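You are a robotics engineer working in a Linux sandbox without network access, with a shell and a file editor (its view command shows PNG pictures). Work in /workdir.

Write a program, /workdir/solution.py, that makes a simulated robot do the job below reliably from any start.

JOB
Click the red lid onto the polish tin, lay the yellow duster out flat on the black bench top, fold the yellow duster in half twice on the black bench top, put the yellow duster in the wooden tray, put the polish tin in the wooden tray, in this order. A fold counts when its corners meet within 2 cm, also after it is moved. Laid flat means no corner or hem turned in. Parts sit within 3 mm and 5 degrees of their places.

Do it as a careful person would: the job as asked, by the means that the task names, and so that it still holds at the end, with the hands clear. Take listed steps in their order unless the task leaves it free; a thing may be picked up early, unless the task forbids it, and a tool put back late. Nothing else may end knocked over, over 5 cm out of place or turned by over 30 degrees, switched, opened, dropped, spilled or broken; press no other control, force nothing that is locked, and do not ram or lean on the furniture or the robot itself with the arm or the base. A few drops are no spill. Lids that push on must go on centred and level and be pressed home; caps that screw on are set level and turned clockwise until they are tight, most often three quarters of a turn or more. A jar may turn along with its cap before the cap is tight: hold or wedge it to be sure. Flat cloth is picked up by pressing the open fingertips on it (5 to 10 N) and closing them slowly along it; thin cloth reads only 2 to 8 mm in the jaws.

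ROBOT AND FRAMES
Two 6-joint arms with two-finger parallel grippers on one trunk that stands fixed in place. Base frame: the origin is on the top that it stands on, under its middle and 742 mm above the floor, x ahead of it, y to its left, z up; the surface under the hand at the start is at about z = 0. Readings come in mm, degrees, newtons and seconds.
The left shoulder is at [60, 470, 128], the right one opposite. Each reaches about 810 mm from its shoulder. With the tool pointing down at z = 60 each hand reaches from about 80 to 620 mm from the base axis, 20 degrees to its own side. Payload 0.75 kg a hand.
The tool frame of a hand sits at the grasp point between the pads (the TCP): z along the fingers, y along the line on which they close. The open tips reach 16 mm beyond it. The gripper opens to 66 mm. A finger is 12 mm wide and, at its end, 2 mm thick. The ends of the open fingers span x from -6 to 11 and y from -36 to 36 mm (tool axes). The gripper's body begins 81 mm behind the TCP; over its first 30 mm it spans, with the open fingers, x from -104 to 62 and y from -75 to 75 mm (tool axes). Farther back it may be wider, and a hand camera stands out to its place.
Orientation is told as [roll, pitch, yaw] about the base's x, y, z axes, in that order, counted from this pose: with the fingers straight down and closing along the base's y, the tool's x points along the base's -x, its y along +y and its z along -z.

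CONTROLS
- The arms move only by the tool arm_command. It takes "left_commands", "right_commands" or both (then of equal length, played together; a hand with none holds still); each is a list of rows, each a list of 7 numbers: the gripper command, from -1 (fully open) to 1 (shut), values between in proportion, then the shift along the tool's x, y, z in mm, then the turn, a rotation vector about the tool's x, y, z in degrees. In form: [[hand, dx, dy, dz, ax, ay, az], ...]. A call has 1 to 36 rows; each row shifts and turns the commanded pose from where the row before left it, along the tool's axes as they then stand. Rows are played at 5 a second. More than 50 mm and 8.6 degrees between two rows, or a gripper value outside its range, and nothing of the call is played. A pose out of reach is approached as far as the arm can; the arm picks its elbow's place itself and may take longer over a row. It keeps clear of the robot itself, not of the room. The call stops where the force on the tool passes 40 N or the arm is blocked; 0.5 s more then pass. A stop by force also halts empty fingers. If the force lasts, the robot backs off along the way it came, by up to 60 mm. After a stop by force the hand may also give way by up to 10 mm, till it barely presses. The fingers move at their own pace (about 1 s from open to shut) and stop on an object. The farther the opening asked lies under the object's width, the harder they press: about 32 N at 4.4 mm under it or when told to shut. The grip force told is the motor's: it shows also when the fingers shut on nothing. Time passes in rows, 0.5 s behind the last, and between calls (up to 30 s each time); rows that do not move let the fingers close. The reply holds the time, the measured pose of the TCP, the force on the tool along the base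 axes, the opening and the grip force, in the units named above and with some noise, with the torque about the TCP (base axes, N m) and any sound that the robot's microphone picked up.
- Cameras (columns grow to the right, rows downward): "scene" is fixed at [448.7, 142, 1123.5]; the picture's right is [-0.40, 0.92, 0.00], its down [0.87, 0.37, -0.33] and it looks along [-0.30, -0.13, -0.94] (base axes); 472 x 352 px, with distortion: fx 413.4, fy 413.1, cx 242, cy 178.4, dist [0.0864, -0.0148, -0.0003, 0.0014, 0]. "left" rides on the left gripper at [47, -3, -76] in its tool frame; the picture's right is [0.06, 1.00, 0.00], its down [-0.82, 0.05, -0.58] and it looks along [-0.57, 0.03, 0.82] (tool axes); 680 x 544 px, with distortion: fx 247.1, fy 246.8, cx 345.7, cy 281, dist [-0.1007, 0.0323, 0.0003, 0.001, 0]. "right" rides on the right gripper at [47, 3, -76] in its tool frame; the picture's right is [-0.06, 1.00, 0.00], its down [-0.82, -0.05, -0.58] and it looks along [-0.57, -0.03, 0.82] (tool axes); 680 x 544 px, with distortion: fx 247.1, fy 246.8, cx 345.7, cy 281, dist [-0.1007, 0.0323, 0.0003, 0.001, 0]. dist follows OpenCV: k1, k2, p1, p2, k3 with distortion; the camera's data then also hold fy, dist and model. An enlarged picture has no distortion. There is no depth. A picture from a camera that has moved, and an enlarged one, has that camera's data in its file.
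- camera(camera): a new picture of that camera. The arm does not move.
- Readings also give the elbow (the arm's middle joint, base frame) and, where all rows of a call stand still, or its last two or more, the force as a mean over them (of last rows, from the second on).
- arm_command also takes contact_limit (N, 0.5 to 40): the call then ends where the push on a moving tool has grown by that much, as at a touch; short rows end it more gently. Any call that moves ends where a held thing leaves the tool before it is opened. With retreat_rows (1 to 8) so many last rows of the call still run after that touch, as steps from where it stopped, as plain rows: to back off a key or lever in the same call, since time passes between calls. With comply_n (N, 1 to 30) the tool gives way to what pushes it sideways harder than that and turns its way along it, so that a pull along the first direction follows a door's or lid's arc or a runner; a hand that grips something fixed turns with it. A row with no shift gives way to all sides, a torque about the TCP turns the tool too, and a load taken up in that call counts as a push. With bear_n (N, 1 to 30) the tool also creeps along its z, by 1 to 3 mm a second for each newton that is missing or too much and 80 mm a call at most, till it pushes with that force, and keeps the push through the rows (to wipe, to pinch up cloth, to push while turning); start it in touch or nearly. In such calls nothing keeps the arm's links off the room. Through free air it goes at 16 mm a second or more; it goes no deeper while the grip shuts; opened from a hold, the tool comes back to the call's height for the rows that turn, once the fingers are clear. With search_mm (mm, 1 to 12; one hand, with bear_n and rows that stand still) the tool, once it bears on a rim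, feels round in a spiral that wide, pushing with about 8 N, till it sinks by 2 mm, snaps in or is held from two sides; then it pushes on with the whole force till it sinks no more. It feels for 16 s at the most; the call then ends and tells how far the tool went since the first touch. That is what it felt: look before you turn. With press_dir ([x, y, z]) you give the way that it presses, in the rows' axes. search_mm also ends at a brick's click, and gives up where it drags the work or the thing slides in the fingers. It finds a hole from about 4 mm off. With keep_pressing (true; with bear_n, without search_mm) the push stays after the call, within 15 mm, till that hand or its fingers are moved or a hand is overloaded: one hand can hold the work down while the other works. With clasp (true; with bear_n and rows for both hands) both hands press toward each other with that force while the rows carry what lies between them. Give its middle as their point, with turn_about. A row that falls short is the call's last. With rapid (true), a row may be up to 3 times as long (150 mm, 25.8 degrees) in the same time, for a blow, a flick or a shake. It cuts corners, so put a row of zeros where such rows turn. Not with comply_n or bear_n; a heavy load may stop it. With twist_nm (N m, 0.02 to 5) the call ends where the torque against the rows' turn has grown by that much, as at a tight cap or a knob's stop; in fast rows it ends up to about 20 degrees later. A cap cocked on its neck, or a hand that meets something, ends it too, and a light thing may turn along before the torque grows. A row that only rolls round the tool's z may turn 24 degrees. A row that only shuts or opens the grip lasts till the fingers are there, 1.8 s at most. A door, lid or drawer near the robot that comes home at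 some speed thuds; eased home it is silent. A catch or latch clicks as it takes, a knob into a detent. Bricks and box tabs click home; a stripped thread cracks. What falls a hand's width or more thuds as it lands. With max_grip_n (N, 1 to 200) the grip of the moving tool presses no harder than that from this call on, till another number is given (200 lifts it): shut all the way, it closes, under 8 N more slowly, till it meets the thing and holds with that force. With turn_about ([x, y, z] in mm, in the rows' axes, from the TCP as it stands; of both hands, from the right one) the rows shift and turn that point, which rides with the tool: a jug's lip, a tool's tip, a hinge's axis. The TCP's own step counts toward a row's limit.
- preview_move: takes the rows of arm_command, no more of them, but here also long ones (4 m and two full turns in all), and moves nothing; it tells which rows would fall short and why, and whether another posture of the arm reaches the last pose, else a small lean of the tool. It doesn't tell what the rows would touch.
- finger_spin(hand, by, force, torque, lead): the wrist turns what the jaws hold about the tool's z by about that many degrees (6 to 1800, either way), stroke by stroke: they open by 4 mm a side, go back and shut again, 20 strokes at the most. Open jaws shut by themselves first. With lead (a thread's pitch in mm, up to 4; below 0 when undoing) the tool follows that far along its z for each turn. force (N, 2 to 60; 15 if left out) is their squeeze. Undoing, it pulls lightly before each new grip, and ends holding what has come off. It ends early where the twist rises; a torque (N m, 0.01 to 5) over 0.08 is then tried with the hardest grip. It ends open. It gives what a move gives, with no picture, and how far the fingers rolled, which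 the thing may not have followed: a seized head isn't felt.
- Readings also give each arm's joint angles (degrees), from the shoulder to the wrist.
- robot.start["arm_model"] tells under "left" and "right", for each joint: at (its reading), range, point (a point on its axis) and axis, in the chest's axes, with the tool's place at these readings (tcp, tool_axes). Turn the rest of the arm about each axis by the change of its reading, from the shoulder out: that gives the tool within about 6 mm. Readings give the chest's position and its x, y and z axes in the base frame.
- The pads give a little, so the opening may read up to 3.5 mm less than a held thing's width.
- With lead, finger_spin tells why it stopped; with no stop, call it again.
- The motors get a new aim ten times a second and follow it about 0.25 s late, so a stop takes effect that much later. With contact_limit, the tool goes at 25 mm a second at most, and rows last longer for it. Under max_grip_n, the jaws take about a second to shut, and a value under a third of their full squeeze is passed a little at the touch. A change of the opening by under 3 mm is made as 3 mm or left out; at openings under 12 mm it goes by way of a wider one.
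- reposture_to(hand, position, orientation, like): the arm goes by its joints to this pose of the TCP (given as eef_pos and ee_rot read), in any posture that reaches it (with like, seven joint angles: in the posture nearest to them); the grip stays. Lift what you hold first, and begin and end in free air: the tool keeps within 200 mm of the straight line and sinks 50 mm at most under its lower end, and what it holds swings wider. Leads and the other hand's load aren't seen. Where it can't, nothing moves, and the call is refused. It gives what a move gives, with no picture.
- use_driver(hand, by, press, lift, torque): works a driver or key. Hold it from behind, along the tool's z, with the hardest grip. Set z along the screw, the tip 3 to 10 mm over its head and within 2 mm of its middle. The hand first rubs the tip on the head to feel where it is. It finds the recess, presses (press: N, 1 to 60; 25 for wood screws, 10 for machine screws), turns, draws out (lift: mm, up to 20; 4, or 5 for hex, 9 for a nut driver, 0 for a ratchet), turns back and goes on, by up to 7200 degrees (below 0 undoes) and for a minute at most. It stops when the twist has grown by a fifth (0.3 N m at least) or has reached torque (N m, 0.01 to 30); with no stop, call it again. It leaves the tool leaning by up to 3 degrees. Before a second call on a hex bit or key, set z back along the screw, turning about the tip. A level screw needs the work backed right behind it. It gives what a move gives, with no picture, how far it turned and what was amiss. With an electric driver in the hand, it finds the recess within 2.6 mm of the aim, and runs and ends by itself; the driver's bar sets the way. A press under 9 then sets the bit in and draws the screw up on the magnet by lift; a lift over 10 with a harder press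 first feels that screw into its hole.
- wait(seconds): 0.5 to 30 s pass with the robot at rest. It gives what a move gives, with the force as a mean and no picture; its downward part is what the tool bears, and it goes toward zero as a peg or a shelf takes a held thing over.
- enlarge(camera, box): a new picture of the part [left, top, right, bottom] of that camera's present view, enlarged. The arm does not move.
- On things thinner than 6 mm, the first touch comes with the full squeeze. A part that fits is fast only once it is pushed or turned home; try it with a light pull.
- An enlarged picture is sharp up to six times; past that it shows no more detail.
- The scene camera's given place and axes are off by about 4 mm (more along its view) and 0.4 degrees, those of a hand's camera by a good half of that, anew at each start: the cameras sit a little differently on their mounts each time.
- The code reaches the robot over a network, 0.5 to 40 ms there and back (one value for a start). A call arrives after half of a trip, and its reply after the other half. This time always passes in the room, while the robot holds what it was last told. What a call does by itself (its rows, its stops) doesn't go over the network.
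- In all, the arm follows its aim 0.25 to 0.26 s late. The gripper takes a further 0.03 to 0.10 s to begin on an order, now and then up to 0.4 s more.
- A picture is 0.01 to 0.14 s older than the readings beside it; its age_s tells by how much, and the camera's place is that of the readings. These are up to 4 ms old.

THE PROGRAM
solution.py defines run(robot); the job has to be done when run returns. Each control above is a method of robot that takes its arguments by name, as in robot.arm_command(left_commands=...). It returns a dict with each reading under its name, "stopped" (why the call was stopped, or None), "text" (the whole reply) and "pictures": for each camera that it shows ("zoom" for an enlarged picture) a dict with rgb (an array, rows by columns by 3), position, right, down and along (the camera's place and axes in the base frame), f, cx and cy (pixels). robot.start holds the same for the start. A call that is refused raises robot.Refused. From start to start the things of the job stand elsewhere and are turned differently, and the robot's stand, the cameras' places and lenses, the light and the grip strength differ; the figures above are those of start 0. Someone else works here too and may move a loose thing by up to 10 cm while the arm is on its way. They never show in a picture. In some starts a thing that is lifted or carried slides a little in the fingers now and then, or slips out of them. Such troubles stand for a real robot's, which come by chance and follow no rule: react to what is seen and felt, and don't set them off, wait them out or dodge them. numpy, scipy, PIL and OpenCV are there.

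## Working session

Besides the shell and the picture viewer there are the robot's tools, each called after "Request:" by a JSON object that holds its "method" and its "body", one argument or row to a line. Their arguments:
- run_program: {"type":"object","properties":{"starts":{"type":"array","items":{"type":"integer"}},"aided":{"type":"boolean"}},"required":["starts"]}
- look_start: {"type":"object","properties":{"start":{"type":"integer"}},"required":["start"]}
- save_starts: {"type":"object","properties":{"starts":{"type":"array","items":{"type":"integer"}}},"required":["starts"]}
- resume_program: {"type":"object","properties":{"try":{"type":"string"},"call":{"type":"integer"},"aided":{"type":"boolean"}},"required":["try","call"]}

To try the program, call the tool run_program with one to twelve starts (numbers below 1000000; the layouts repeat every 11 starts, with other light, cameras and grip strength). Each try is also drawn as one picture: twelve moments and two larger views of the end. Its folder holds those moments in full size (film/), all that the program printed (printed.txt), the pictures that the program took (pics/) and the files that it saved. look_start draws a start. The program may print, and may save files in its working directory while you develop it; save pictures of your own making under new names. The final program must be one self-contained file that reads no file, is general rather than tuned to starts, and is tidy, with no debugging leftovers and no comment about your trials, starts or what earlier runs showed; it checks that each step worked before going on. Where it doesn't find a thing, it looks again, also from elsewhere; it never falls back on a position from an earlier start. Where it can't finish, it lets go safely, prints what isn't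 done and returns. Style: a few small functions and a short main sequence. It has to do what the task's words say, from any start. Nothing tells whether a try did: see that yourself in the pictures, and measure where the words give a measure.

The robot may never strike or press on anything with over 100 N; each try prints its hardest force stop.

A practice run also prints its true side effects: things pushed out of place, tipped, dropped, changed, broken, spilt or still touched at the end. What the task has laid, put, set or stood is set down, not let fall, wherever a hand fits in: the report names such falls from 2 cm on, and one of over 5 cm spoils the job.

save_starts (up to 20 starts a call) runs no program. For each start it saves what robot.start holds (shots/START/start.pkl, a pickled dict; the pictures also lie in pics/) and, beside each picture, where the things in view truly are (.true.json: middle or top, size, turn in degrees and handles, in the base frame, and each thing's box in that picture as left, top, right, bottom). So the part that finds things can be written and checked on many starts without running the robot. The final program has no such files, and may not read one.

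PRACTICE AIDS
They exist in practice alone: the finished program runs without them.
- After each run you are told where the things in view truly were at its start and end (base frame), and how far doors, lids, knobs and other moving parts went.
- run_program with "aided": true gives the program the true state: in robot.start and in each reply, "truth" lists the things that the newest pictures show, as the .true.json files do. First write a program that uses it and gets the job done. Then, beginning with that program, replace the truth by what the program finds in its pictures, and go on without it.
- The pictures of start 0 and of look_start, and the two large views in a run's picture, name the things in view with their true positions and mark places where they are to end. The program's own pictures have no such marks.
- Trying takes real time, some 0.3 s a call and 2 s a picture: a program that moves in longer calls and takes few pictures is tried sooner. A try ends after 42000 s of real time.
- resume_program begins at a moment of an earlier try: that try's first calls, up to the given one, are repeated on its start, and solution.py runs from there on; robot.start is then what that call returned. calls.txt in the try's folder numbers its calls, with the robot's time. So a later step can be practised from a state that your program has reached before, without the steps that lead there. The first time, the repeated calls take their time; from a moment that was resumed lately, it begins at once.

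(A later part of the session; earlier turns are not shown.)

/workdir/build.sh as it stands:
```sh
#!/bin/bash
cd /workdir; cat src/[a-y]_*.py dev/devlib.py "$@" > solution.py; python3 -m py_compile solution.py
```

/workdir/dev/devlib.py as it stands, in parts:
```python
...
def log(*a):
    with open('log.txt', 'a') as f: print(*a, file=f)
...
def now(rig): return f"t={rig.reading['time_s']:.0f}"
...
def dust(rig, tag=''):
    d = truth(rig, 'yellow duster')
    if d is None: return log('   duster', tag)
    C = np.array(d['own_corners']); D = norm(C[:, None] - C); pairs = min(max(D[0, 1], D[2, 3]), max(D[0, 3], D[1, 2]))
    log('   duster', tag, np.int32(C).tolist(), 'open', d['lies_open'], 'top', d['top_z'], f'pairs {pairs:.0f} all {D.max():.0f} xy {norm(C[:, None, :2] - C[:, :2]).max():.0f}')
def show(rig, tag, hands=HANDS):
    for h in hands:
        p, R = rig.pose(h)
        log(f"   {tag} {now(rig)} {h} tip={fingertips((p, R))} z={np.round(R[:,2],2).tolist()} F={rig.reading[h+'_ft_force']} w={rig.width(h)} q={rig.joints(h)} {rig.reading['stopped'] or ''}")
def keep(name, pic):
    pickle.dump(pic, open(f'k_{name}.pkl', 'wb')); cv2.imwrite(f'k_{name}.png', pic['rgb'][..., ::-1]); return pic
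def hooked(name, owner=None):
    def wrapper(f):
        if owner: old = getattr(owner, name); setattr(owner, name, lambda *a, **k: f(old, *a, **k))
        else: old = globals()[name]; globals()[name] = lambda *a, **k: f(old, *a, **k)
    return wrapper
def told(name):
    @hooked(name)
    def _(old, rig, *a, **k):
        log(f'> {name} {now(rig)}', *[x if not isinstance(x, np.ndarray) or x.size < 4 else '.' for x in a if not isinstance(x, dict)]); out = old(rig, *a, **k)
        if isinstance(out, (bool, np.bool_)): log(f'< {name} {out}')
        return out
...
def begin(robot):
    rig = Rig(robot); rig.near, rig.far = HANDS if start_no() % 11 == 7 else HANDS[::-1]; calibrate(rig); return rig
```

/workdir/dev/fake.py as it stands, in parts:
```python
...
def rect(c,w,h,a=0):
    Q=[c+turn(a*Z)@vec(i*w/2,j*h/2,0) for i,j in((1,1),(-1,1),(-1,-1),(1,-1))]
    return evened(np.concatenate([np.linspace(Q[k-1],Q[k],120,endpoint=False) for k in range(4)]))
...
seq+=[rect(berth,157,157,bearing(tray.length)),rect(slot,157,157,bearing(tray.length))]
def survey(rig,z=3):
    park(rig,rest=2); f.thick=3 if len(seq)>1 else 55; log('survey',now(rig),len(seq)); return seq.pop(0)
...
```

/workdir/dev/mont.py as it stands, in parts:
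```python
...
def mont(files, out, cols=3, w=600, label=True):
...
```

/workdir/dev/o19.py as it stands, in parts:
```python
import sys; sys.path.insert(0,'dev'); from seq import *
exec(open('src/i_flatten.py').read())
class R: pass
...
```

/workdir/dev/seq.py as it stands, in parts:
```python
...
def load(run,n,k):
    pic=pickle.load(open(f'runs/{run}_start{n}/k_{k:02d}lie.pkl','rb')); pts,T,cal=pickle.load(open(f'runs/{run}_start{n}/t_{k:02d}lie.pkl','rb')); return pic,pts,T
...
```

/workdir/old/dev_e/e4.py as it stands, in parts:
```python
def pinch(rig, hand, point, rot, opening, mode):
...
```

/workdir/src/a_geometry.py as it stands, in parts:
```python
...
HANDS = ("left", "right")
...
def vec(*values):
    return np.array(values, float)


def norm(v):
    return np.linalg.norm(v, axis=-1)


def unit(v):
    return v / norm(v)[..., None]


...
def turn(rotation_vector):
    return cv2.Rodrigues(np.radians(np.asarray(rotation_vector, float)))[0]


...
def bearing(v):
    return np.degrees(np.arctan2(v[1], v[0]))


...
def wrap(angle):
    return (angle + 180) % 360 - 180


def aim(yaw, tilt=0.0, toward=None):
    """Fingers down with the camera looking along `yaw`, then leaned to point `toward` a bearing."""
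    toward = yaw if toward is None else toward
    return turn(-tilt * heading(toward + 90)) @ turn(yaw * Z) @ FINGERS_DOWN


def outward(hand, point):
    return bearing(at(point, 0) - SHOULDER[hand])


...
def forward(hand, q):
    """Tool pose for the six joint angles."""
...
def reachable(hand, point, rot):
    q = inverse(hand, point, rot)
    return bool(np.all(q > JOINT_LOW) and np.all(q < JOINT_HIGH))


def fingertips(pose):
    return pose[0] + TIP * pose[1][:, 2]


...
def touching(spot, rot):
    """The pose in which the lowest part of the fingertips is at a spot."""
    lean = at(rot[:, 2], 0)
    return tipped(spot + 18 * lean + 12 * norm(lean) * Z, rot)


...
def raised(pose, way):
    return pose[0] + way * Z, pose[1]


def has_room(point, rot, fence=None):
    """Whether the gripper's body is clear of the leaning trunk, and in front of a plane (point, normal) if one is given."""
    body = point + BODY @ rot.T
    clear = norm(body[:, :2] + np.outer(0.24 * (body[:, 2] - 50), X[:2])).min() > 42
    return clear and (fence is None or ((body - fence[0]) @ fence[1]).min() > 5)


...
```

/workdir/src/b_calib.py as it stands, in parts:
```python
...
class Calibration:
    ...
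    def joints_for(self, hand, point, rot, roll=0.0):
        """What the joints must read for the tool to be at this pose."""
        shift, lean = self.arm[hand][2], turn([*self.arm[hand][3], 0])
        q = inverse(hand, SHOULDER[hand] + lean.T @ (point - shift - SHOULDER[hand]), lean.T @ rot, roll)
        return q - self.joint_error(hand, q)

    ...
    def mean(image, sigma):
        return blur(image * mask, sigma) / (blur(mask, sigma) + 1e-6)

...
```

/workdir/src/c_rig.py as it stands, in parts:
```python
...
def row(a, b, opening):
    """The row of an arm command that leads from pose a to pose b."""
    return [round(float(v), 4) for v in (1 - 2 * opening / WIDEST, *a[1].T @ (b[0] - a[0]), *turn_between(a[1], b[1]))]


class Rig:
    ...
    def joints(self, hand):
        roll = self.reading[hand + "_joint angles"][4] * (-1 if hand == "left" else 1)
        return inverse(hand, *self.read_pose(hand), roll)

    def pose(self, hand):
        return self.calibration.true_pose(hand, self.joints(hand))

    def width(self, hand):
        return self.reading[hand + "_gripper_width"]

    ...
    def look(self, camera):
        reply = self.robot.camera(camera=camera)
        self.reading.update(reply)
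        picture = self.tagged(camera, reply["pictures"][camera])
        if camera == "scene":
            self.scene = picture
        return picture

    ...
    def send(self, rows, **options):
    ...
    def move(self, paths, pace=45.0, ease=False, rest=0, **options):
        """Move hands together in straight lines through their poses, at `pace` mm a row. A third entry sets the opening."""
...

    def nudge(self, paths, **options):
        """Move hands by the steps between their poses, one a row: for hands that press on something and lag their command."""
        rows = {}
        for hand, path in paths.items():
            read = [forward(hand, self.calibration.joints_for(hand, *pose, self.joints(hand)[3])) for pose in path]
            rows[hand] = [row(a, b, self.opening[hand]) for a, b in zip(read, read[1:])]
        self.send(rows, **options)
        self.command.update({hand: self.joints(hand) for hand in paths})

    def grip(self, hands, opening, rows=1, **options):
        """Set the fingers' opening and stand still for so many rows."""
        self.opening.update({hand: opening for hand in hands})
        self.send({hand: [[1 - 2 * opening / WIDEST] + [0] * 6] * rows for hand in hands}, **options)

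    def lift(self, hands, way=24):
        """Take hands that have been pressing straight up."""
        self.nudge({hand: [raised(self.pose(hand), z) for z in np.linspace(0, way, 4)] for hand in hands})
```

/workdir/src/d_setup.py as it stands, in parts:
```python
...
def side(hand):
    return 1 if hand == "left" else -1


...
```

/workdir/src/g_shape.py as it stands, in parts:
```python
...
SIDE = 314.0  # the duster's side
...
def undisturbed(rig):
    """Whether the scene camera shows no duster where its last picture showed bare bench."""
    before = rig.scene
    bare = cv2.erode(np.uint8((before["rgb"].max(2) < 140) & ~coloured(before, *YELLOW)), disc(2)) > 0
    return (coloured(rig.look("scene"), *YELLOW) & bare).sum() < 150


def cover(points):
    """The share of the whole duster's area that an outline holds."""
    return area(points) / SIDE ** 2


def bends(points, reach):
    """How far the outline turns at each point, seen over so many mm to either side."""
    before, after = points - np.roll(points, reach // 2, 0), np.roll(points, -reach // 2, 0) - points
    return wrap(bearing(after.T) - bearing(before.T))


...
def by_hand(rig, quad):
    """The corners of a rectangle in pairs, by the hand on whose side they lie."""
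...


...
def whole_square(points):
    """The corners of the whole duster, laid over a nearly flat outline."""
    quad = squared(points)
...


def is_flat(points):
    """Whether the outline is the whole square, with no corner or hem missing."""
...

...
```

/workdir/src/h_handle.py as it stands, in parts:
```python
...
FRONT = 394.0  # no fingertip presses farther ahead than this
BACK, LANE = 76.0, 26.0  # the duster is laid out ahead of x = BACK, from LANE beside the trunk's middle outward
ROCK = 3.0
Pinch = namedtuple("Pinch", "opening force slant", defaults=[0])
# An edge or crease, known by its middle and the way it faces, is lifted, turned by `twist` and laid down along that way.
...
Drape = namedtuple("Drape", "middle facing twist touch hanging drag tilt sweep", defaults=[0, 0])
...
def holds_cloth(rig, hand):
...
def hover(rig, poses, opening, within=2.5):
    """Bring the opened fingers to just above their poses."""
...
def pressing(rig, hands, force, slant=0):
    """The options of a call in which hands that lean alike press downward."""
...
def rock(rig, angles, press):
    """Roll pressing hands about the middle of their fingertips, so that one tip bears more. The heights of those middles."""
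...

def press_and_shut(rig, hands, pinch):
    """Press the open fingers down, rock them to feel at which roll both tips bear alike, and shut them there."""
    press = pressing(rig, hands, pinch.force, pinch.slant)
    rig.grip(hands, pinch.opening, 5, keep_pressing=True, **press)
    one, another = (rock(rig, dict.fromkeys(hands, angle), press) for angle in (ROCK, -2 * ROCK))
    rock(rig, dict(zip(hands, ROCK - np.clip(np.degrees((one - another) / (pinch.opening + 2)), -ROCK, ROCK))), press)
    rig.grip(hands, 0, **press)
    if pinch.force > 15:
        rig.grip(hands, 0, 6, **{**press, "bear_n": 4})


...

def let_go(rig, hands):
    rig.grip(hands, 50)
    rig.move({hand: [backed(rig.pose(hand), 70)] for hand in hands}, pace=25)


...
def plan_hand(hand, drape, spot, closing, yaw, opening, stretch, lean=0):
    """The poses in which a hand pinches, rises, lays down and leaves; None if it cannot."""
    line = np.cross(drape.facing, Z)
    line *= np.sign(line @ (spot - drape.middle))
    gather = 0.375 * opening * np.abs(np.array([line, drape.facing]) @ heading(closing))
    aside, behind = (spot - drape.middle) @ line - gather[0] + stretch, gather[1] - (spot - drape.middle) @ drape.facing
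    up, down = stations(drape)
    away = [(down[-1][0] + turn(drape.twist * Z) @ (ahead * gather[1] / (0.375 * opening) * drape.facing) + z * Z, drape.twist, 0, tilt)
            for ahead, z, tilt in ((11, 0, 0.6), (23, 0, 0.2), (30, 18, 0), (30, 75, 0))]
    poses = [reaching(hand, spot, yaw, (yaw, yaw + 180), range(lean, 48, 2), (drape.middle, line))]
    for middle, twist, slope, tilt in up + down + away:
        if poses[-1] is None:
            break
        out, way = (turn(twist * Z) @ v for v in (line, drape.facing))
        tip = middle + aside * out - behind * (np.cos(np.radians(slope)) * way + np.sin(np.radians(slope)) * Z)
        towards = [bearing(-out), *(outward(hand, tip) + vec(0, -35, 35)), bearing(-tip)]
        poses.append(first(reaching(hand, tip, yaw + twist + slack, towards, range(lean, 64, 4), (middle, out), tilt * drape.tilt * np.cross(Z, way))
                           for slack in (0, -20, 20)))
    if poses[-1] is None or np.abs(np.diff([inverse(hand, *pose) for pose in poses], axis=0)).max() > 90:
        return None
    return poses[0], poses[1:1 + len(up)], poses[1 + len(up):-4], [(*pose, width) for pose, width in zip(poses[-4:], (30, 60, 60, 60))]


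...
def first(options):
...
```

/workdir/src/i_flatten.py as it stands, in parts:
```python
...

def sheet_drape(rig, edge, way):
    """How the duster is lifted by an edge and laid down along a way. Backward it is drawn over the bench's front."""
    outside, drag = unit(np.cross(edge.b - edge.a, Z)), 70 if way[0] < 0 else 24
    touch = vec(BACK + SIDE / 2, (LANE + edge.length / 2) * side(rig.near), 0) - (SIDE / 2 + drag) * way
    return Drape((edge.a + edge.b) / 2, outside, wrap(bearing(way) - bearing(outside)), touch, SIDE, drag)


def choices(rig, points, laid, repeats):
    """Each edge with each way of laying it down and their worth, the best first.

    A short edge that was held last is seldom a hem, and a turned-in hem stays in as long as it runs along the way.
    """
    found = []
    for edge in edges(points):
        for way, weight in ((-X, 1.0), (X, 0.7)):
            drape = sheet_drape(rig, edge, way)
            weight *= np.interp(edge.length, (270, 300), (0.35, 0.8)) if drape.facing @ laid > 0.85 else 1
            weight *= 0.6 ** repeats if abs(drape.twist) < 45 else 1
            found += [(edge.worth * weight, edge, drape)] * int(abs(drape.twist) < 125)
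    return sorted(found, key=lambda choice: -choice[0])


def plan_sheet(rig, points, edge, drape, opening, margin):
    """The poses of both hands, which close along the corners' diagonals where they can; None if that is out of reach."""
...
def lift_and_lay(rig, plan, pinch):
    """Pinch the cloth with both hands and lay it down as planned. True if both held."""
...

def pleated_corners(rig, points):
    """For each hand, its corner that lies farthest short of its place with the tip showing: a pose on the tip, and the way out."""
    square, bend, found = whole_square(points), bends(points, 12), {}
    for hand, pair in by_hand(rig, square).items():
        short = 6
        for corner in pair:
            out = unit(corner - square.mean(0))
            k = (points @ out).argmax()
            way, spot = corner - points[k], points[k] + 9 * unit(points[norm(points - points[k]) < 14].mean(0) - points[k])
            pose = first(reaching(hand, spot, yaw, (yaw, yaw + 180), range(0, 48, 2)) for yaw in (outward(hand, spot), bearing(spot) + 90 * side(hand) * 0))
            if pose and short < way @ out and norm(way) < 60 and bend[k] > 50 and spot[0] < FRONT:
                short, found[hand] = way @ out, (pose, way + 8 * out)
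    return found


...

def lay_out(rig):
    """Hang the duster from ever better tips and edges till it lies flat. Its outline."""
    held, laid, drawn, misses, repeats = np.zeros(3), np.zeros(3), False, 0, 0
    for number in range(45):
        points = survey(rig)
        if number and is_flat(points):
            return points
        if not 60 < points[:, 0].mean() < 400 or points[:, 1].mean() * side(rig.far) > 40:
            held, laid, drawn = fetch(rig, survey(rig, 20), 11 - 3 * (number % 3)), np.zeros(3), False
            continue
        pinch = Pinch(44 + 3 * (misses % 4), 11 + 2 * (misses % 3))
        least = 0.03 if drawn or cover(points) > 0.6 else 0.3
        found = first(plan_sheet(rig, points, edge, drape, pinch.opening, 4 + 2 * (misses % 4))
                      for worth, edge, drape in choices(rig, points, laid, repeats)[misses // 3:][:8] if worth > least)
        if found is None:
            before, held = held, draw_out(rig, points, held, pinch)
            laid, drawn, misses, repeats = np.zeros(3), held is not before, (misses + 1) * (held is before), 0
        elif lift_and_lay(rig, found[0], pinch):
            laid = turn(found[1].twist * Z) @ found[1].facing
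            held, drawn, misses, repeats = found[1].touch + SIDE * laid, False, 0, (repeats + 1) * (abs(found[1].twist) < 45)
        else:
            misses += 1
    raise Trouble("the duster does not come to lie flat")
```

View /workdir/v/a.png

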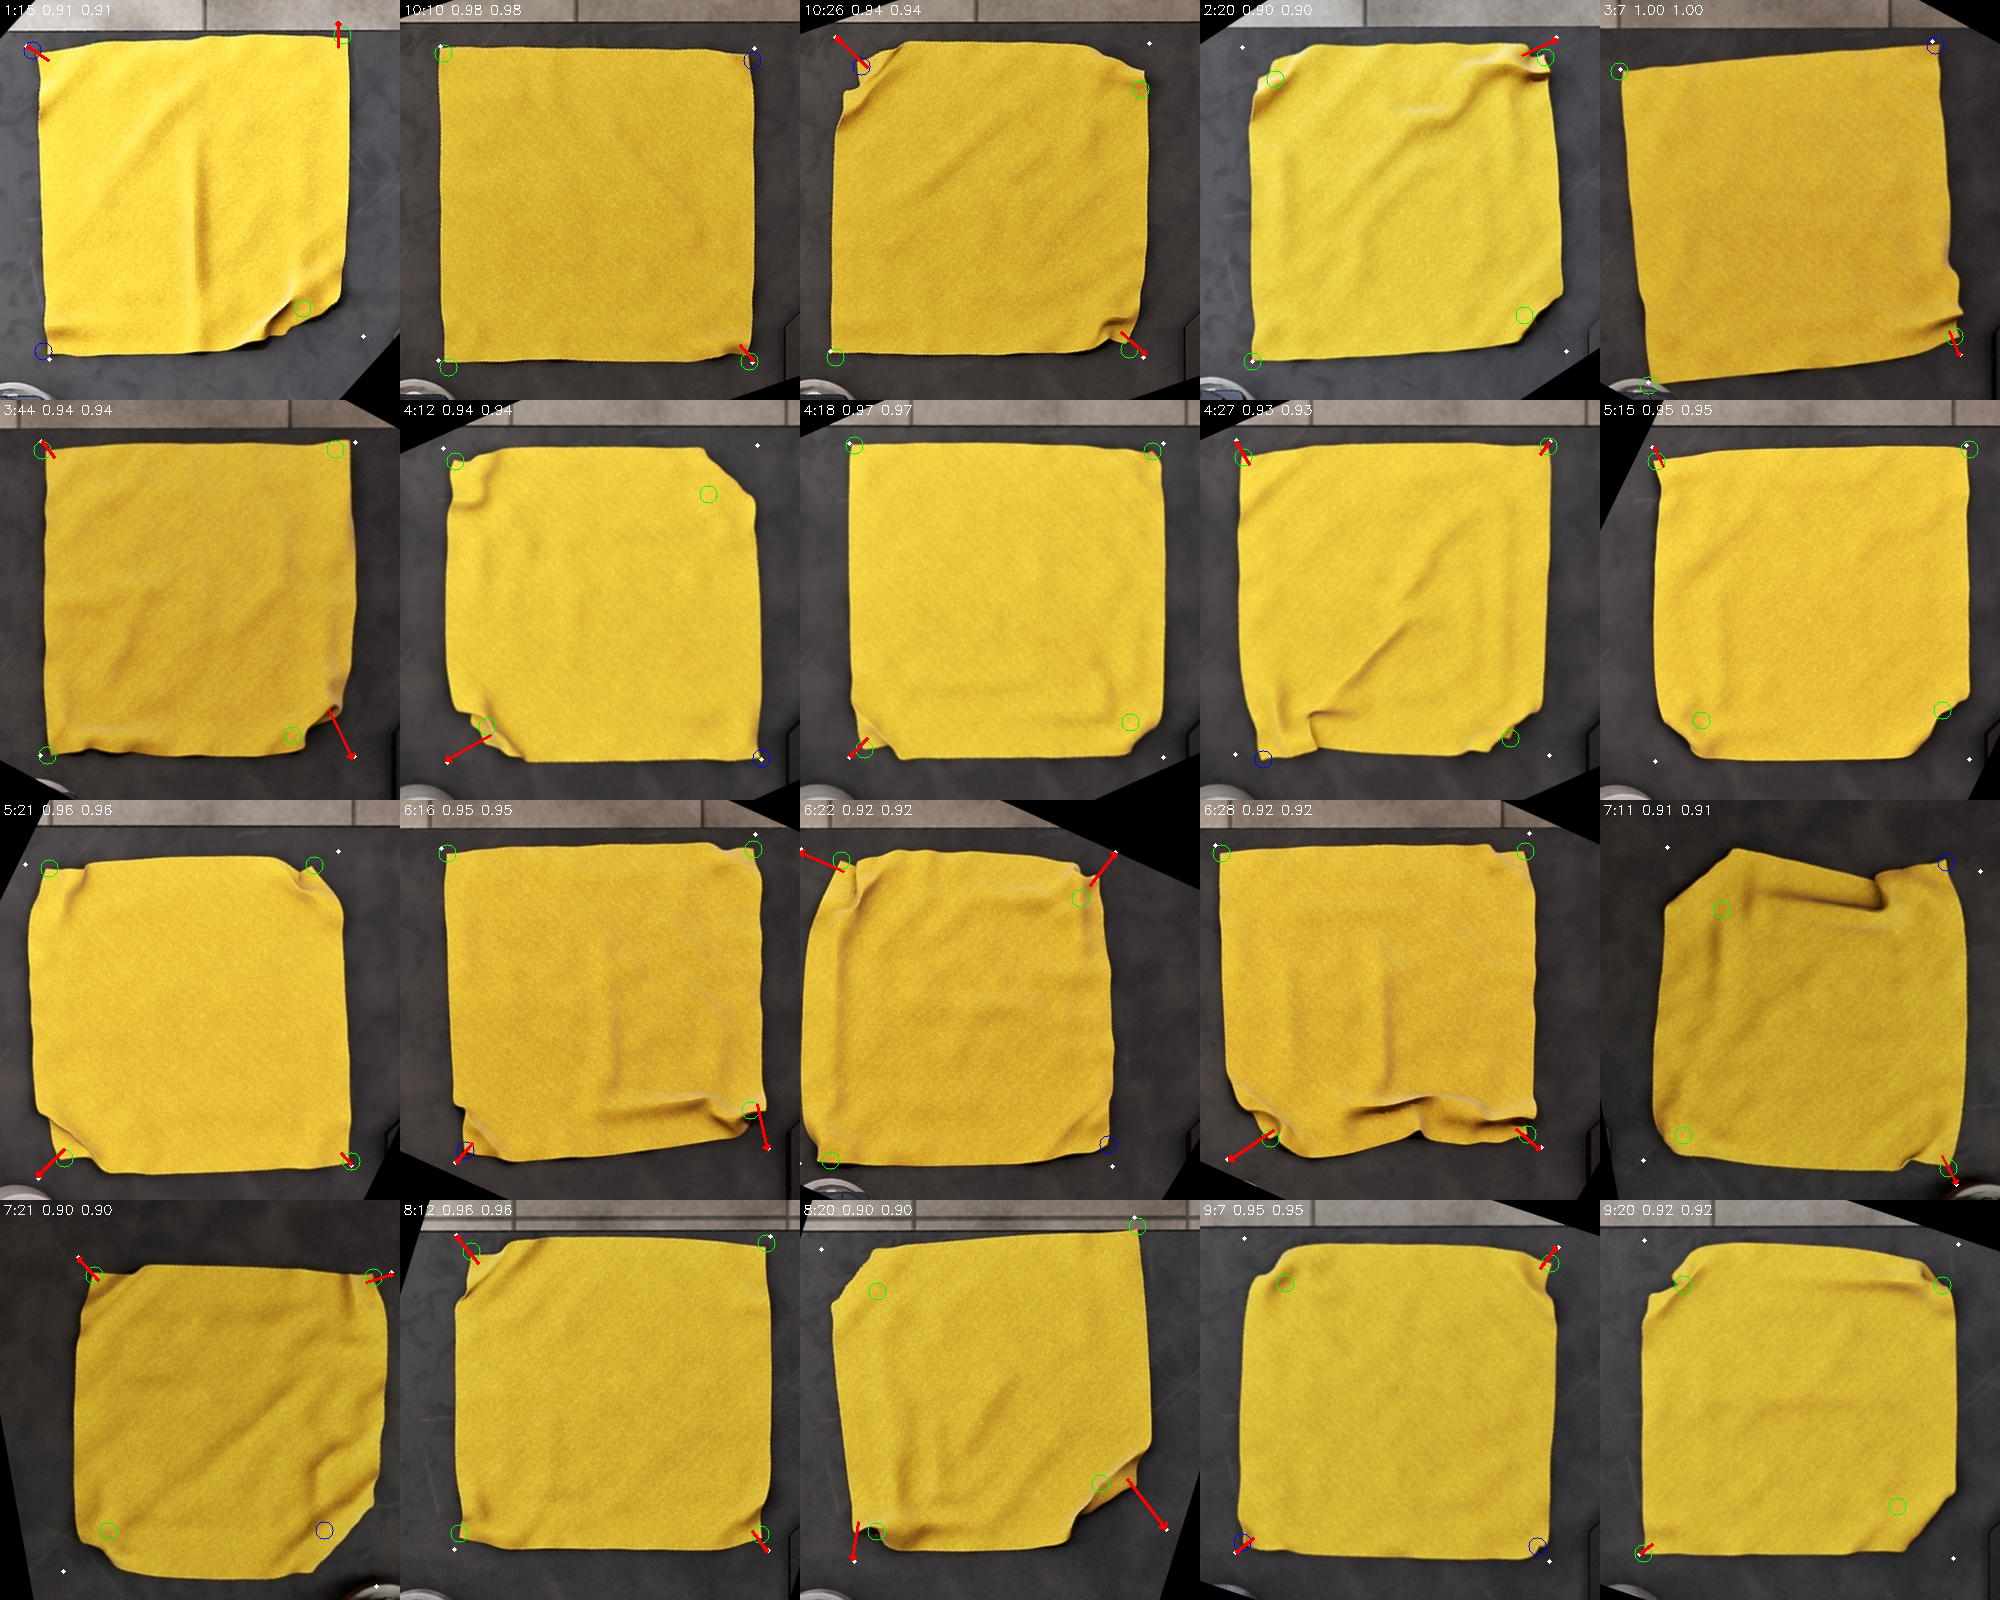

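```bash
cd /workdir && python3 - <<'E'
def sub(f,a,b):
    s=open(f).read(); assert s.count(a)==1,(f,a,s.count(a)); open(f,'w').write(s.replace(a,b))
def cut(f,a,b,new):
    s=open(f).read(); i=s.index(a); j=s.index(b,i) if b else len(s); open(f,'w').write(s[:i]+new+s[j:])
open('dev/ed.py','w').write('''def sub(f,a,b):
    s=open(f).read(); assert s.count(a)==1,(f,a,s.count(a)); open(f,'w').write(s.replace(a,b))
def cut(f,a,b,new):
    s=open(f).read(); i=s.index(a); j=s.index(b,i) if b else len(s); open(f,'w').write(s[:i]+new+s[j:])
''')
cut('src/i_flatten.py','def pleated_corners','def lay_out','''def pull(hand, points, tip, way, fence):
    """The pose in which the shut fingers press just inside a tip of the outline, and the way; None if they cannot draw it so."""
    spot = tip + 10 * unit(points[norm(points - tip) < 16].mean(0) - tip)
    poses = (touching(spot, aim(yaw, lean)) for lean in sorted(range(-48, 49, 6), key=abs) for yaw in outward(hand, spot) + vec(0, 45, -45, 90, -90))
    return first(((point, rot), way) for point, rot in poses
                 if spot[0] < FRONT and all(has_room(p, rot, fence) and reachable(hand, p, rot) for p in (point, point + way, point - 60 * rot[:, 2])))


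def corner_pulls(rig, points):
    """For each hand, the pull on its corner that lies farthest short of its place; none unless all four tips show."""
    square, bend, found = whole_square(points), bends(points, 12), {}
    for hand, pair in by_hand(rig, square).items():
        short = 6
        for corner in pair:
            out = unit(corner - square.mean(0))
            k = (points @ out - 100 * (np.abs((points - corner) @ np.cross(out, Z)) > 16)).argmax()
            way = corner - points[k]
            if bend[k] < 45 or norm(way) > 55:
                return {}
            option = pull(hand, points, points[k], way + 8 * out, (square.mean(0), side(hand) * Y))
            if option and way @ out > short:
                short, found[hand] = way @ out, option
    return found


def tail_pulls(rig, points):
    """The pulls on the rear corners that bring the duster back from over the bench's front."""
    tips = {hand: points[(points @ (side(hand) * Y - X)).argmax()] for hand in HANDS}
    way, middle = (BACK - 4 - points[:, 0].min()) * X, sum(tips.values()) / 2
    if abs(tips["left"][1] - tips["right"][1]) < 170:
        found = {rig.near: pull(rig.near, points, points[points[:, 0].argmin()], way, None)}
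    else:
        found = {hand: pull(hand, points, tip, way + 4 * side(hand) * Y, (middle, side(hand) * Y)) for hand, tip in tips.items()}
    return found if all(found.values()) else {}


def tug(rig, pulls):
    """Press the shut fingers on tips of the duster and draw these along the bench."""
    hover(rig, {hand: pose for hand, (pose, _) in pulls.items()}, 0.0, 1.5)
    if undisturbed(rig):
        rig.move({hand: [raised(pose, 2)] for hand, (pose, _) in pulls.items()}, pace=8)
        shares = np.r_[0, 0, 0, np.linspace(0, 1, 4 + int(max(norm(way) for _, way in pulls.values()) / 12))]
        rig.nudge({hand: [(point + share * way, rot) for share in shares] for hand, ((point, rot), way) in pulls.items()}, **pressing(rig, pulls, 4))
    rig.lift(pulls, 60)


''')
cut('src/i_flatten.py','def sheet_drape','def choices','''def sheet_drape(rig, edge, way):
    """How the duster is lifted by an edge and laid down along a way.

    Backward its tail is drawn up over the bench's front. Forward the held corners are let go beyond it, where they hang out.
    """
    outside = unit(np.cross(edge.b - edge.a, Z))
    head, drag = (BACK, 70) if way[0] < 0 else (BACK + SIDE + OVERHANG, 24 + OVERHANG)
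    touch = vec(head, (LANE + edge.length / 2) * side(rig.near), 0) - (SIDE + drag) * way
    return Drape((edge.a + edge.b) / 2, outside, wrap(bearing(way) - bearing(outside)), touch, SIDE, drag, 0, SWEEP)


''')
sub('src/h_handle.py','ROCK = 3.0\n','OVERHANG, SWEEP, ROCK = 85, 0, 3.0\n')
E
cat > dev/e20.py <<'E'
@hooked('rock')
def _(old, rig, angles, press):
    out = old(rig, angles, press)
    log('   rock', {h: (round(a, 2), round(z, 2), round(np.degrees(rig.pose(h)[1][2, 1]), 2), round(float(unit(np.cross(rig.pose(h)[1][:, 1], Z)) @ rig.reading[h + '_torque']), 2), fingertips(rig.pose(h))[:2]) for (h, a), z in zip(angles.items(), out)}); return out
@hooked('follow')
def _(old, rig, paths, pace, rest=0):
    old(rig, paths, pace, rest); dust(rig, f'hang w={[rig.width(h) for h in HANDS]}')
    if not rest: keep(f'{N[0]:02d}end', rig.look(rig.near)); dust(rig, 'end')
told('tug')
def one(rig, points, way, facing):
    found = first(plan_sheet(rig, points, edge, drape, 44, 4) for w, edge, drape in choices(rig, points, np.zeros(3), 0) if drape.facing @ facing > 0.8 and (turn(drape.twist * Z) @ drape.facing) @ way > 0.8)
    log('round', way, found is not None, now(rig)); log(lift_and_lay(rig, found[0], Pinch(44, 11))); return survey(rig)
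def run(robot):
    global SWEEP
    rig = begin(robot)
    points = survey(rig)
    points = one(rig, points, X, X)
    p = tail_pulls(rig, points); log(p)
    tug(rig, p); points = survey(rig); log('flat', is_flat(points))
    SWEEP = 14
    points = one(rig, points, -X, -X); log('flat', is_flat(points))
    p = corner_pulls(rig, points); log(p)
    if p: tug(rig, p); points = survey(rig); log('flat', is_flat(points))
E
cat > dev/fake2.py <<'E'
"""dry run of a resume experiment: argv start, then the outlines as cx,cy,w,h,angle"""
import sys; args=sys.argv[2:]; src=open('/workdir/dev/fake.py').read().replace("def survey(rig,z=3):","seq=[rect(vec(a[0],a[1],0),*a[2:]) for x in args for a in [[float(v) for v in x.split(',')]]]\ndef survey(rig,z=3):"); exec(src)
E
./build.sh dev/e20.py && python3 dev/fake2.py 6 233,-183,310,310,2 281,-183,240,310,0 233,-183,310,310,0 233,-183,300,300,0 233,-183,310,310,0; cut -c1-200 /tmp/dry_start6/log.txt | grep -v rock
```

```text
t 52.2 left TRUNK [102.1 -52.   19.4]
t 52.2 left TRUNK [102.1 -52.   19.4]
time 87 calls 43 left 0
survey t=3 5
round [1. 0. 0.] True t=3
   pinch t=15 (44, 11, 0) True left at [359.7 -48.9] closing 47 lean 4 w=3 right at [ 368.8 -308.1] closing 137 lean 2 w=3
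   duster hang w=[3, 3]
   duster hang w=[3, 3]
   duster end
True
survey t=30 4
{'left': ((array([168.6, -36.4,  17.2]), array([[-0.8,  0.5, -0.1],
       [ 0.5,  0.8,  0.1],
       [ 0.1,  0. , -1. ]])), array([-89.,   4.,   0.])), 'right': ((array([ 169.1, -330.1,   16. ]), array([[-0.6, -0.8,  0. ],
       [-0.8,  0.6,  0. ],
       [ 0. ,  0. , -1. ]])), array([-89.,  -4.,  -0.]))}
> tug t=30
survey t=45 3
flat True
round [-1. -0. -0.] True t=45
   pinch t=57 (44, 11, 0) True left at [102.3 -53. ] closing -45 lean 2 w=3 right at [ 102.1 -312.9] closing -135 lean 2 w=3
   duster hang w=[3, 3]
   duster hang w=[3, 3]
   duster end
True
survey t=74 2
flat False
{'left': ((array([ 91.2, -40.9,  18.1]), array([[-1. , -0.1, -0.2],
       [-0.1,  1. , -0. ],
       [ 0.2,  0. , -1. ]])), array([-14.5,  13.2,   0. ])), 'right': ((array([  91.3, -325.1,   16. ]), array([[-0.2, -1. ,  0. ],
       [-1. ,  0.2,  0. ],
       [ 0. ,  0. , -1. ]])), array([-14. , -13.4,   0. ]))}
> tug t=74
survey t=87 1
flat True
```

Request:
{"method": "resume_program", "body": {
  "try": "011_start6",
  "call": 235,
  "aided": true
}}

```text
start 6: the program ran to its end; ended at 384 s after 76 calls; force stops 0; side effects: none; picture: runs/039_start6/film.png
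truly, at the start (base frame, mm): polish tin middle [251.0, -212.0, 18.0], turned 168.0 degrees; polish tin lid middle [300.0, -333.0, 7.0], turned -88.0 degrees; yellow duster middle [-196.0, -110.0, 25.0], its own corners [[-164.0, -148.0, 1.0], [-145.0, -19.0, 2.0], [-147.0, -116.0, 59.0], [-212.0, -218.0, 7.0]], 18% lying open; black bench top top [90.0, -100.0, 0.0], turned 90.0 degrees; wooden tray top [73.0, 220.0, 6.0], turned 91.0 degrees
truly, at the end (base frame, mm): polish tin middle [303.0, -550.0, 18.0], turned 94.0 degrees; polish tin lid middle [303.0, -550.0, 33.0], turned -140.0 degrees; yellow duster middle [206.0, -139.0, 2.0], its own corners [[387.0, -7.0, 1.0], [84.0, 33.0, 1.0], [33.0, -271.0, 16.0], [329.0, -312.0, 1.0]], 98% lying open; black bench top top [90.0, -100.0, 0.0], turned 90.0 degrees; wooden tray top [73.0, 220.0, 6.0], turned 91.0 degrees; wooden tray middle [73.0, 220.0, 14.0], turned 91.0 degrees
```

```bash
cd /workdir; cut -c1-330 runs/039_start6/log.txt; python3 - <<'E'
import sys; sys.path.insert(0,'dev'); from seq import *
ims=[]
for k in range(1,7):
    try: pic,pts,T=load('039',6,k)
    except FileNotFoundError: break
    ims.append(top(pic,T,half=240,mid=(235,-160),step=1,label=f'{k} {cover(pts):.2f} open {T["lies_open"]}'))
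ims+=sorted(glob.glob('runs/039_start6/k_*end.png'))
mont(ims,'v/a.png',4,480)
E
```

```text
   duster LIE 1 t=291 cover=0.980 sides=[314.6 297.2 308.2 308.1] frame=[317.9 315. ] [[403, 7, 1], [90, 22, 1], [82, -293, 16], [383, -308, 1]] open 0.99 top 16.0 pairs 313 all 441 xy 441
round [1. 0. 0.] True t=291
   rock {'left': (3.0, np.float64(3.57), np.float64(2.2), -0.38, array([373.8, -24.2])), 'right': (3.0, np.float64(2.02), np.float64(2.56), -0.36, array([ 365.2, -279.4]))}
   rock {'left': (-6.0, np.float64(3.76), np.float64(-3.0), 0.45, array([374.2, -25.1])), 'right': (-6.0, np.float64(2.09), np.float64(-2.8), 0.39, array([ 367.1, -279.1]))}
   rock {'left': (np.float64(3.24), np.float64(2.85), np.float64(-0.4), 0.15, array([374.1, -24.3])), 'right': (np.float64(3.09), np.float64(1.35), np.float64(-0.13), -0.15, array([ 366.6, -279.2]))}
   STOP t=310 stopped in row 3 (left hand): the held thing left the tool; the commanded pose is now the measured one {'left': (array([370.7, -17.6,   5.8]), [-0.7, -0.4, 0.5]), 'right': (array([ 357.6, -284.1,    7.1]), [1.4, 0.8, -0.1])}
   pinch t=310 (44, 11, 0) False left at [371.8 -18.8] closing 41 lean 2 w=0.0 right at [ 359.6 -282.4] closing 131 lean 0 w=2.5
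False
   duster LIE 2 t=317 cover=0.951 sides=[313.3 287.4 293.2 303.8] frame=[319.  311.4] [[418, -12, -3], [111, 17, 1], [96, -297, 16], [390, -306, 1]] open 0.96 top 16.0 pairs 308 all 430 xy 430
{'left': ((array([118.2,   9.6,  17.2]), array([[-1. , -0.1, -0.1],
       [-0.1,  1. , -0. ],
       [ 0.1,  0. , -1. ]])), array([-27.,   4.,   0.])), 'right': ((array([ 106.6, -289.8,   16. ]), array([[-0.3, -1. ,  0. ],
       [-1. ,  0.3,  0. ],
       [ 0. ,  0. , -1. ]])), array([-27.,  -4.,  -0.]))}
> tug t=317
   duster LIE 3 t=333 cover=0.972 sides=[316.9 295.  298.8 309.9] frame=[318.9 314.8] [[398, -13, 1], [90, 22, 1], [69, -295, 16], [366, -318, 2]] open 0.98 top 16.0 pairs 310 all 438 xy 438
flat False
round [-1. -0. -0.] True t=333
   rock {'left': (3.0, np.float64(8.0), np.float64(3.72), -0.48, array([106.2, -16.8]))}
   rock {'left': (-6.0, np.float64(6.79), np.float64(-1.31), 0.36, array([105.5, -14.8]))}
   rock {'left': (np.float64(1.49), np.float64(6.33), np.float64(-0.44), 0.01, array([106.1, -16.6]))}
   rock {'right': (3.0, np.float64(1.24), np.float64(2.15), -0.43, array([ 101. , -267.2]))}
   rock {'right': (-6.0, np.float64(1.62), np.float64(-3.24), 0.45, array([ 101.9, -266.2]))}
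   rock {'right': (np.float64(3.47), np.float64(0.68), np.float64(-0.4), -0.05, array([ 101.2, -267.1]))}
   STOP t=362 stopped in row 3 (right hand): the held thing left the tool; the commanded pose is now the measured one {'left': (array([105.4,  -5.9,   7. ]), [-0.4, 1.2, 0.5]), 'right': (array([  99.8, -276.1,   16.6]), [-0.1, -2.3, 1.8])}
   pinch t=362 (44, 11, 0) False left at [105.4 -10.3] closing -48 lean 28 w=2.1 right at [  99.  -271.2] closing -138 lean 0 w=0.0
False
   duster LIE 4 t=369 cover=0.950 sides=[305.1 288.3 297.6 294.2] frame=[316.1 311.1] [[379, -10, 1], [88, 35, 1], [44, -269, 16], [332, -313, 2]] open 0.97 top 16.0 pairs 294 all 425 xy 425
flat False
{'left': ((array([370.1, -17.6,  17.2]), array([[-1. ,  0.2,  0.1],
       [ 0.2,  1. , -0. ],
       [-0.1, -0. , -1. ]])), array([17.4,  9.7,  0. ])), 'right': ((array([  55.9, -261.6,   16. ]), array([[ 0., -1.,  0.],
       [-1., -0.,  0.],
       [ 0.,  0., -1.]])), array([-22.2,  -8.7,   0. ]))}
> tug t=369
   duster LIE 5 t=384 cover=0.963 sides=[308.  288.5 310.4 303.2] frame=[316.2 314.8] [[387, -7, 1], [84, 33, 1], [33, -271, 16], [329, -312, 1]] open 0.98 top 16.0 pairs 306 all 442 xy 442
flat False
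```

View /workdir/v/a.png

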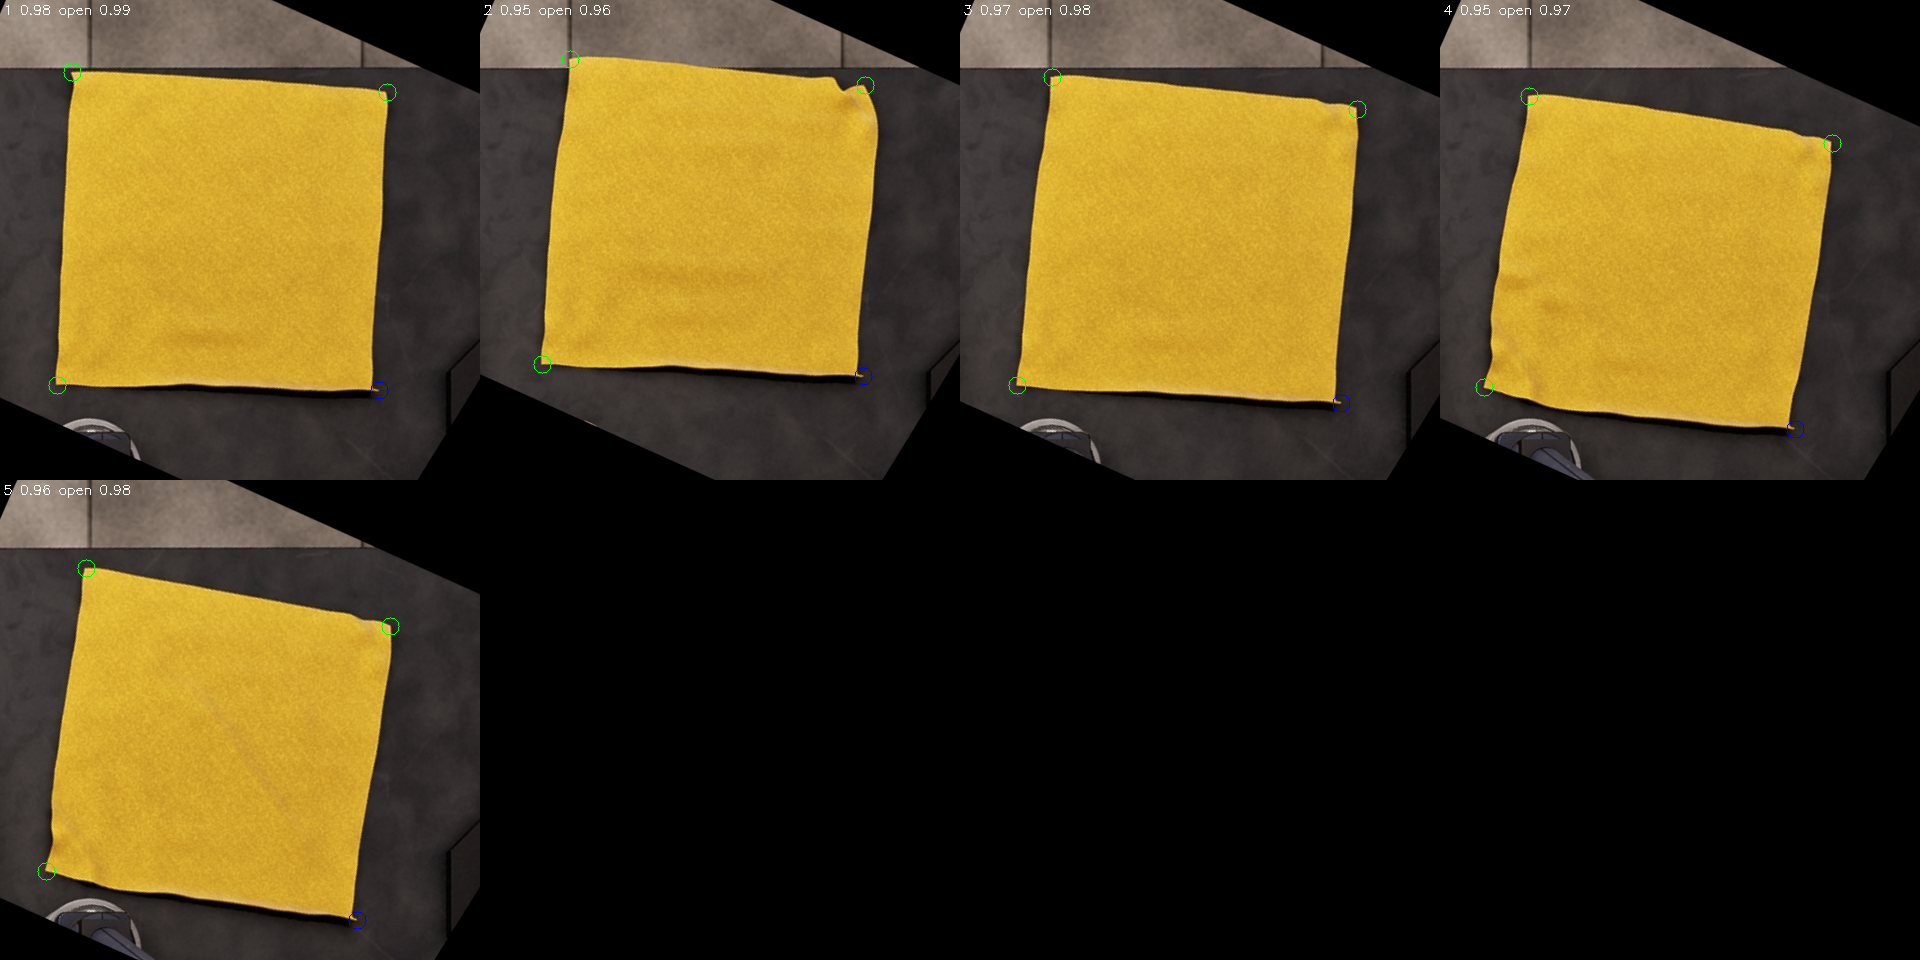

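```bash
cd /workdir && python3 - <<'E'
exec(open('dev/ed.py').read())
cut('src/c_rig.py','    def nudge','    def grip','''    def nudge(self, paths, **options):
        """Move hands by the steps between their poses, one a row: for hands that press on something and lag their command."""
        rows = {}
        for hand, path in paths.items():
            read = [forward(hand, self.calibration.joints_for(hand, *pose[:2], self.joints(hand)[3])) for pose in path]
            openings = [(*pose, self.opening[hand])[2] for pose in path[1:]]
            rows[hand], self.opening[hand] = [row(*step) for step in zip(read, read[1:], openings)], openings[-1]
        self.send(rows, **options)
        self.command.update({hand: self.joints(hand) for hand in paths})

''')
cut('src/h_handle.py','def press_and_shut','def let_go','''def press_and_shut(rig, draws, pinch):
    """Press the open fingers down, rock them to feel at which roll both tips bear alike, and shut them as the hands are drawn aside."""
    press = pressing(rig, draws, pinch.force, pinch.slant)
    rig.grip(draws, pinch.opening, 5, keep_pressing=True, **press)
    one, another = (rock(rig, dict.fromkeys(draws, angle), press) for angle in (ROCK, -2 * ROCK))
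    rock(rig, dict(zip(draws, ROCK - np.clip(np.degrees((one - another) / (pinch.opening + 2)), -ROCK, ROCK))), press)
    steps = ((0, 1), (0.25, 1), (0.45, 0.8), (0.65, 0.6), (0.85, 0.4), (1, 0), (1, 0))
    rig.nudge({hand: [(point + way * draw, rot, width * pinch.opening) for way, width in steps]
               for hand, draw in draws.items() for point, rot in [rig.pose(hand)]}, **press)
    if pinch.force > 15:
        rig.grip(draws, 0, 6, **{**press, "bear_n": 4})


def pinch_up(rig, poses, pinch):
    """From just above, pinch the cloth and lift it a little. True if every hand holds.

    A fingertip that would pull the cloth away from the other hand is kept still, by moving its hand inward as the fingers shut.
    """
    rig.move({hand: [raised(pose, 3)] for hand, pose in poses.items()}, pace=8)
    middle = np.mean([point for point, _ in poses.values()], 0)
    draws = {hand: np.clip((middle - point) @ rot[:, 1] / (0.7 * norm(middle - point) + 1), -1, 1) * rot[:, 1] * pinch.opening / 2
             for hand, (point, rot) in poses.items()}
    alike = np.ptp([rot[2] for _, rot in poses.values()], axis=0).max() < 0.3
    for group in [draws] if alike else [{hand: draw} for hand, draw in draws.items()]:
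        press_and_shut(rig, group, pinch)
    rig.lift(poses)
    return all(holds_cloth(rig, hand) for hand in poses)


''')
sub('src/h_handle.py','range(lean, 48, 2), (drape.middle, line))]','range(lean, 48, 2), (drape.middle + gather[0] * line, line))]')
E
sed -i 's/^    log(.   rock.*$/    log("   rock", [(h, round(float(a), 2), round(float(z), 2), round(float(np.degrees(rig.pose(h)[1][2, 1])), 2), round(float(unit(np.cross(rig.pose(h)[1][:, 1], Z)) @ rig.reading[h + "_torque"]), 2)) for (h, a), z in zip(angles.items(), out)]); return out/' dev/e20.py
cat >> dev/e20.py <<'E'
@hooked('press_and_shut')
def _(old, rig, draws, pinch):
    old(rig, draws, pinch); log('   draws', draws); show(rig, 'shut', draws); rig.look('scene'); dust(rig, 'shut')
E
./build.sh dev/e20.py && python3 dev/fake2.py 6 233,-183,310,310,2 281,-183,240,310,0 233,-183,310,310,0 233,-183,300,300,0 233,-183,310,310,0; cut -c1-200 /tmp/dry_start6/log.txt | grep -E "draws|shut|round|pinch"
```

```text
t 53.0 left TRUNK [101.9 -52.3  21.1]
t 53.0 left TRUNK [101.9 -52.3  21.1]
time 89 calls 43 left 0
round [1. 0. 0.] True t=3
   draws {'left': array([-15., -16.,  -0.]), 'right': array([-16.1,  15. ,   0. ])}
   shut t=15 left tip=[346.6 -66.6   5.5] z=[0.15, -0.14, -0.98] F=[-0.2, 0.3, 0.2] w=3 q=[-63.4  51.   49.3   4.5  68.5 -21.6] 
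   shut t=15 right tip=[ 354.8 -290.8    5.5] z=[0.14, 0.15, -0.98] F=[-0.2, -1.1, 0.2] w=3 q=[ 29.    4.5 128.7   6.3  35.5 -22.8] 
   duster shut
   pinch t=16 (44, 11, 0) True left at [361.5 -50.6] closing 47 lean 12 w=3 right at [ 370.9 -305.9] closing 137 lean 12 w=3
round [-1. -0. -0.] True t=46
   draws {'left': array([ 15.5, -15.6,   0. ]), 'right': array([15.6, 15.5,  0. ])}
   shut t=57 left tip=[115.6 -70.8   5.5] z=[-0.15, -0.15, -0.98] F=[-0.2, 0.3, 0.2] w=3 q=[-80.3  39.1  71.6 -11.   62.7  59.3] 
   shut t=57 right tip=[ 115.5 -295.1    5.5] z=[-0.15, 0.15, -0.98] F=[-0.2, -1.1, 0.2] w=3 q=[ 58.6 -19.3 154.9  17.3  42.9 -88.9] 
   duster shut
   pinch t=59 (44, 11, 0) True left at [100.1 -55.2] closing -45 lean 12 w=3 right at [  99.9 -310.7] closing -135 lean 12 w=3
```

Request:
{"method": "resume_program", "body": {
  "try": "011_start6",
  "call": 235,
  "aided": true
}}

```text
start 6: the program ran to its end; ended at 360 s after 61 calls; force stops 0; side effects: none; picture: runs/040_start6/film.png
truly, at the start (base frame, mm): polish tin middle [251.0, -212.0, 18.0], turned 168.0 degrees; polish tin lid middle [300.0, -333.0, 7.0], turned -88.0 degrees; yellow duster middle [-196.0, -110.0, 25.0], its own corners [[-164.0, -148.0, 1.0], [-145.0, -19.0, 2.0], [-147.0, -116.0, 59.0], [-212.0, -218.0, 7.0]], 18% lying open; black bench top top [90.0, -100.0, 0.0], turned 90.0 degrees; wooden tray top [73.0, 220.0, 6.0], turned 91.0 degrees
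truly, at the end (base frame, mm): polish tin middle [303.0, -550.0, 18.0], turned 94.0 degrees; polish tin lid middle [303.0, -550.0, 33.0], turned -140.0 degrees; yellow duster middle [222.0, -188.0, 2.0], its own corners [[377.0, -35.0, 2.0], [87.0, -28.0, 1.0], [110.0, -320.0, 1.0], [369.0, -345.0, 1.0]], 94% lying open; black bench top top [90.0, -100.0, 0.0], turned 90.0 degrees; wooden tray top [73.0, 220.0, 6.0], turned 91.0 degrees; wooden tray middle [73.0, 220.0, 14.0], turned 91.0 degrees
```

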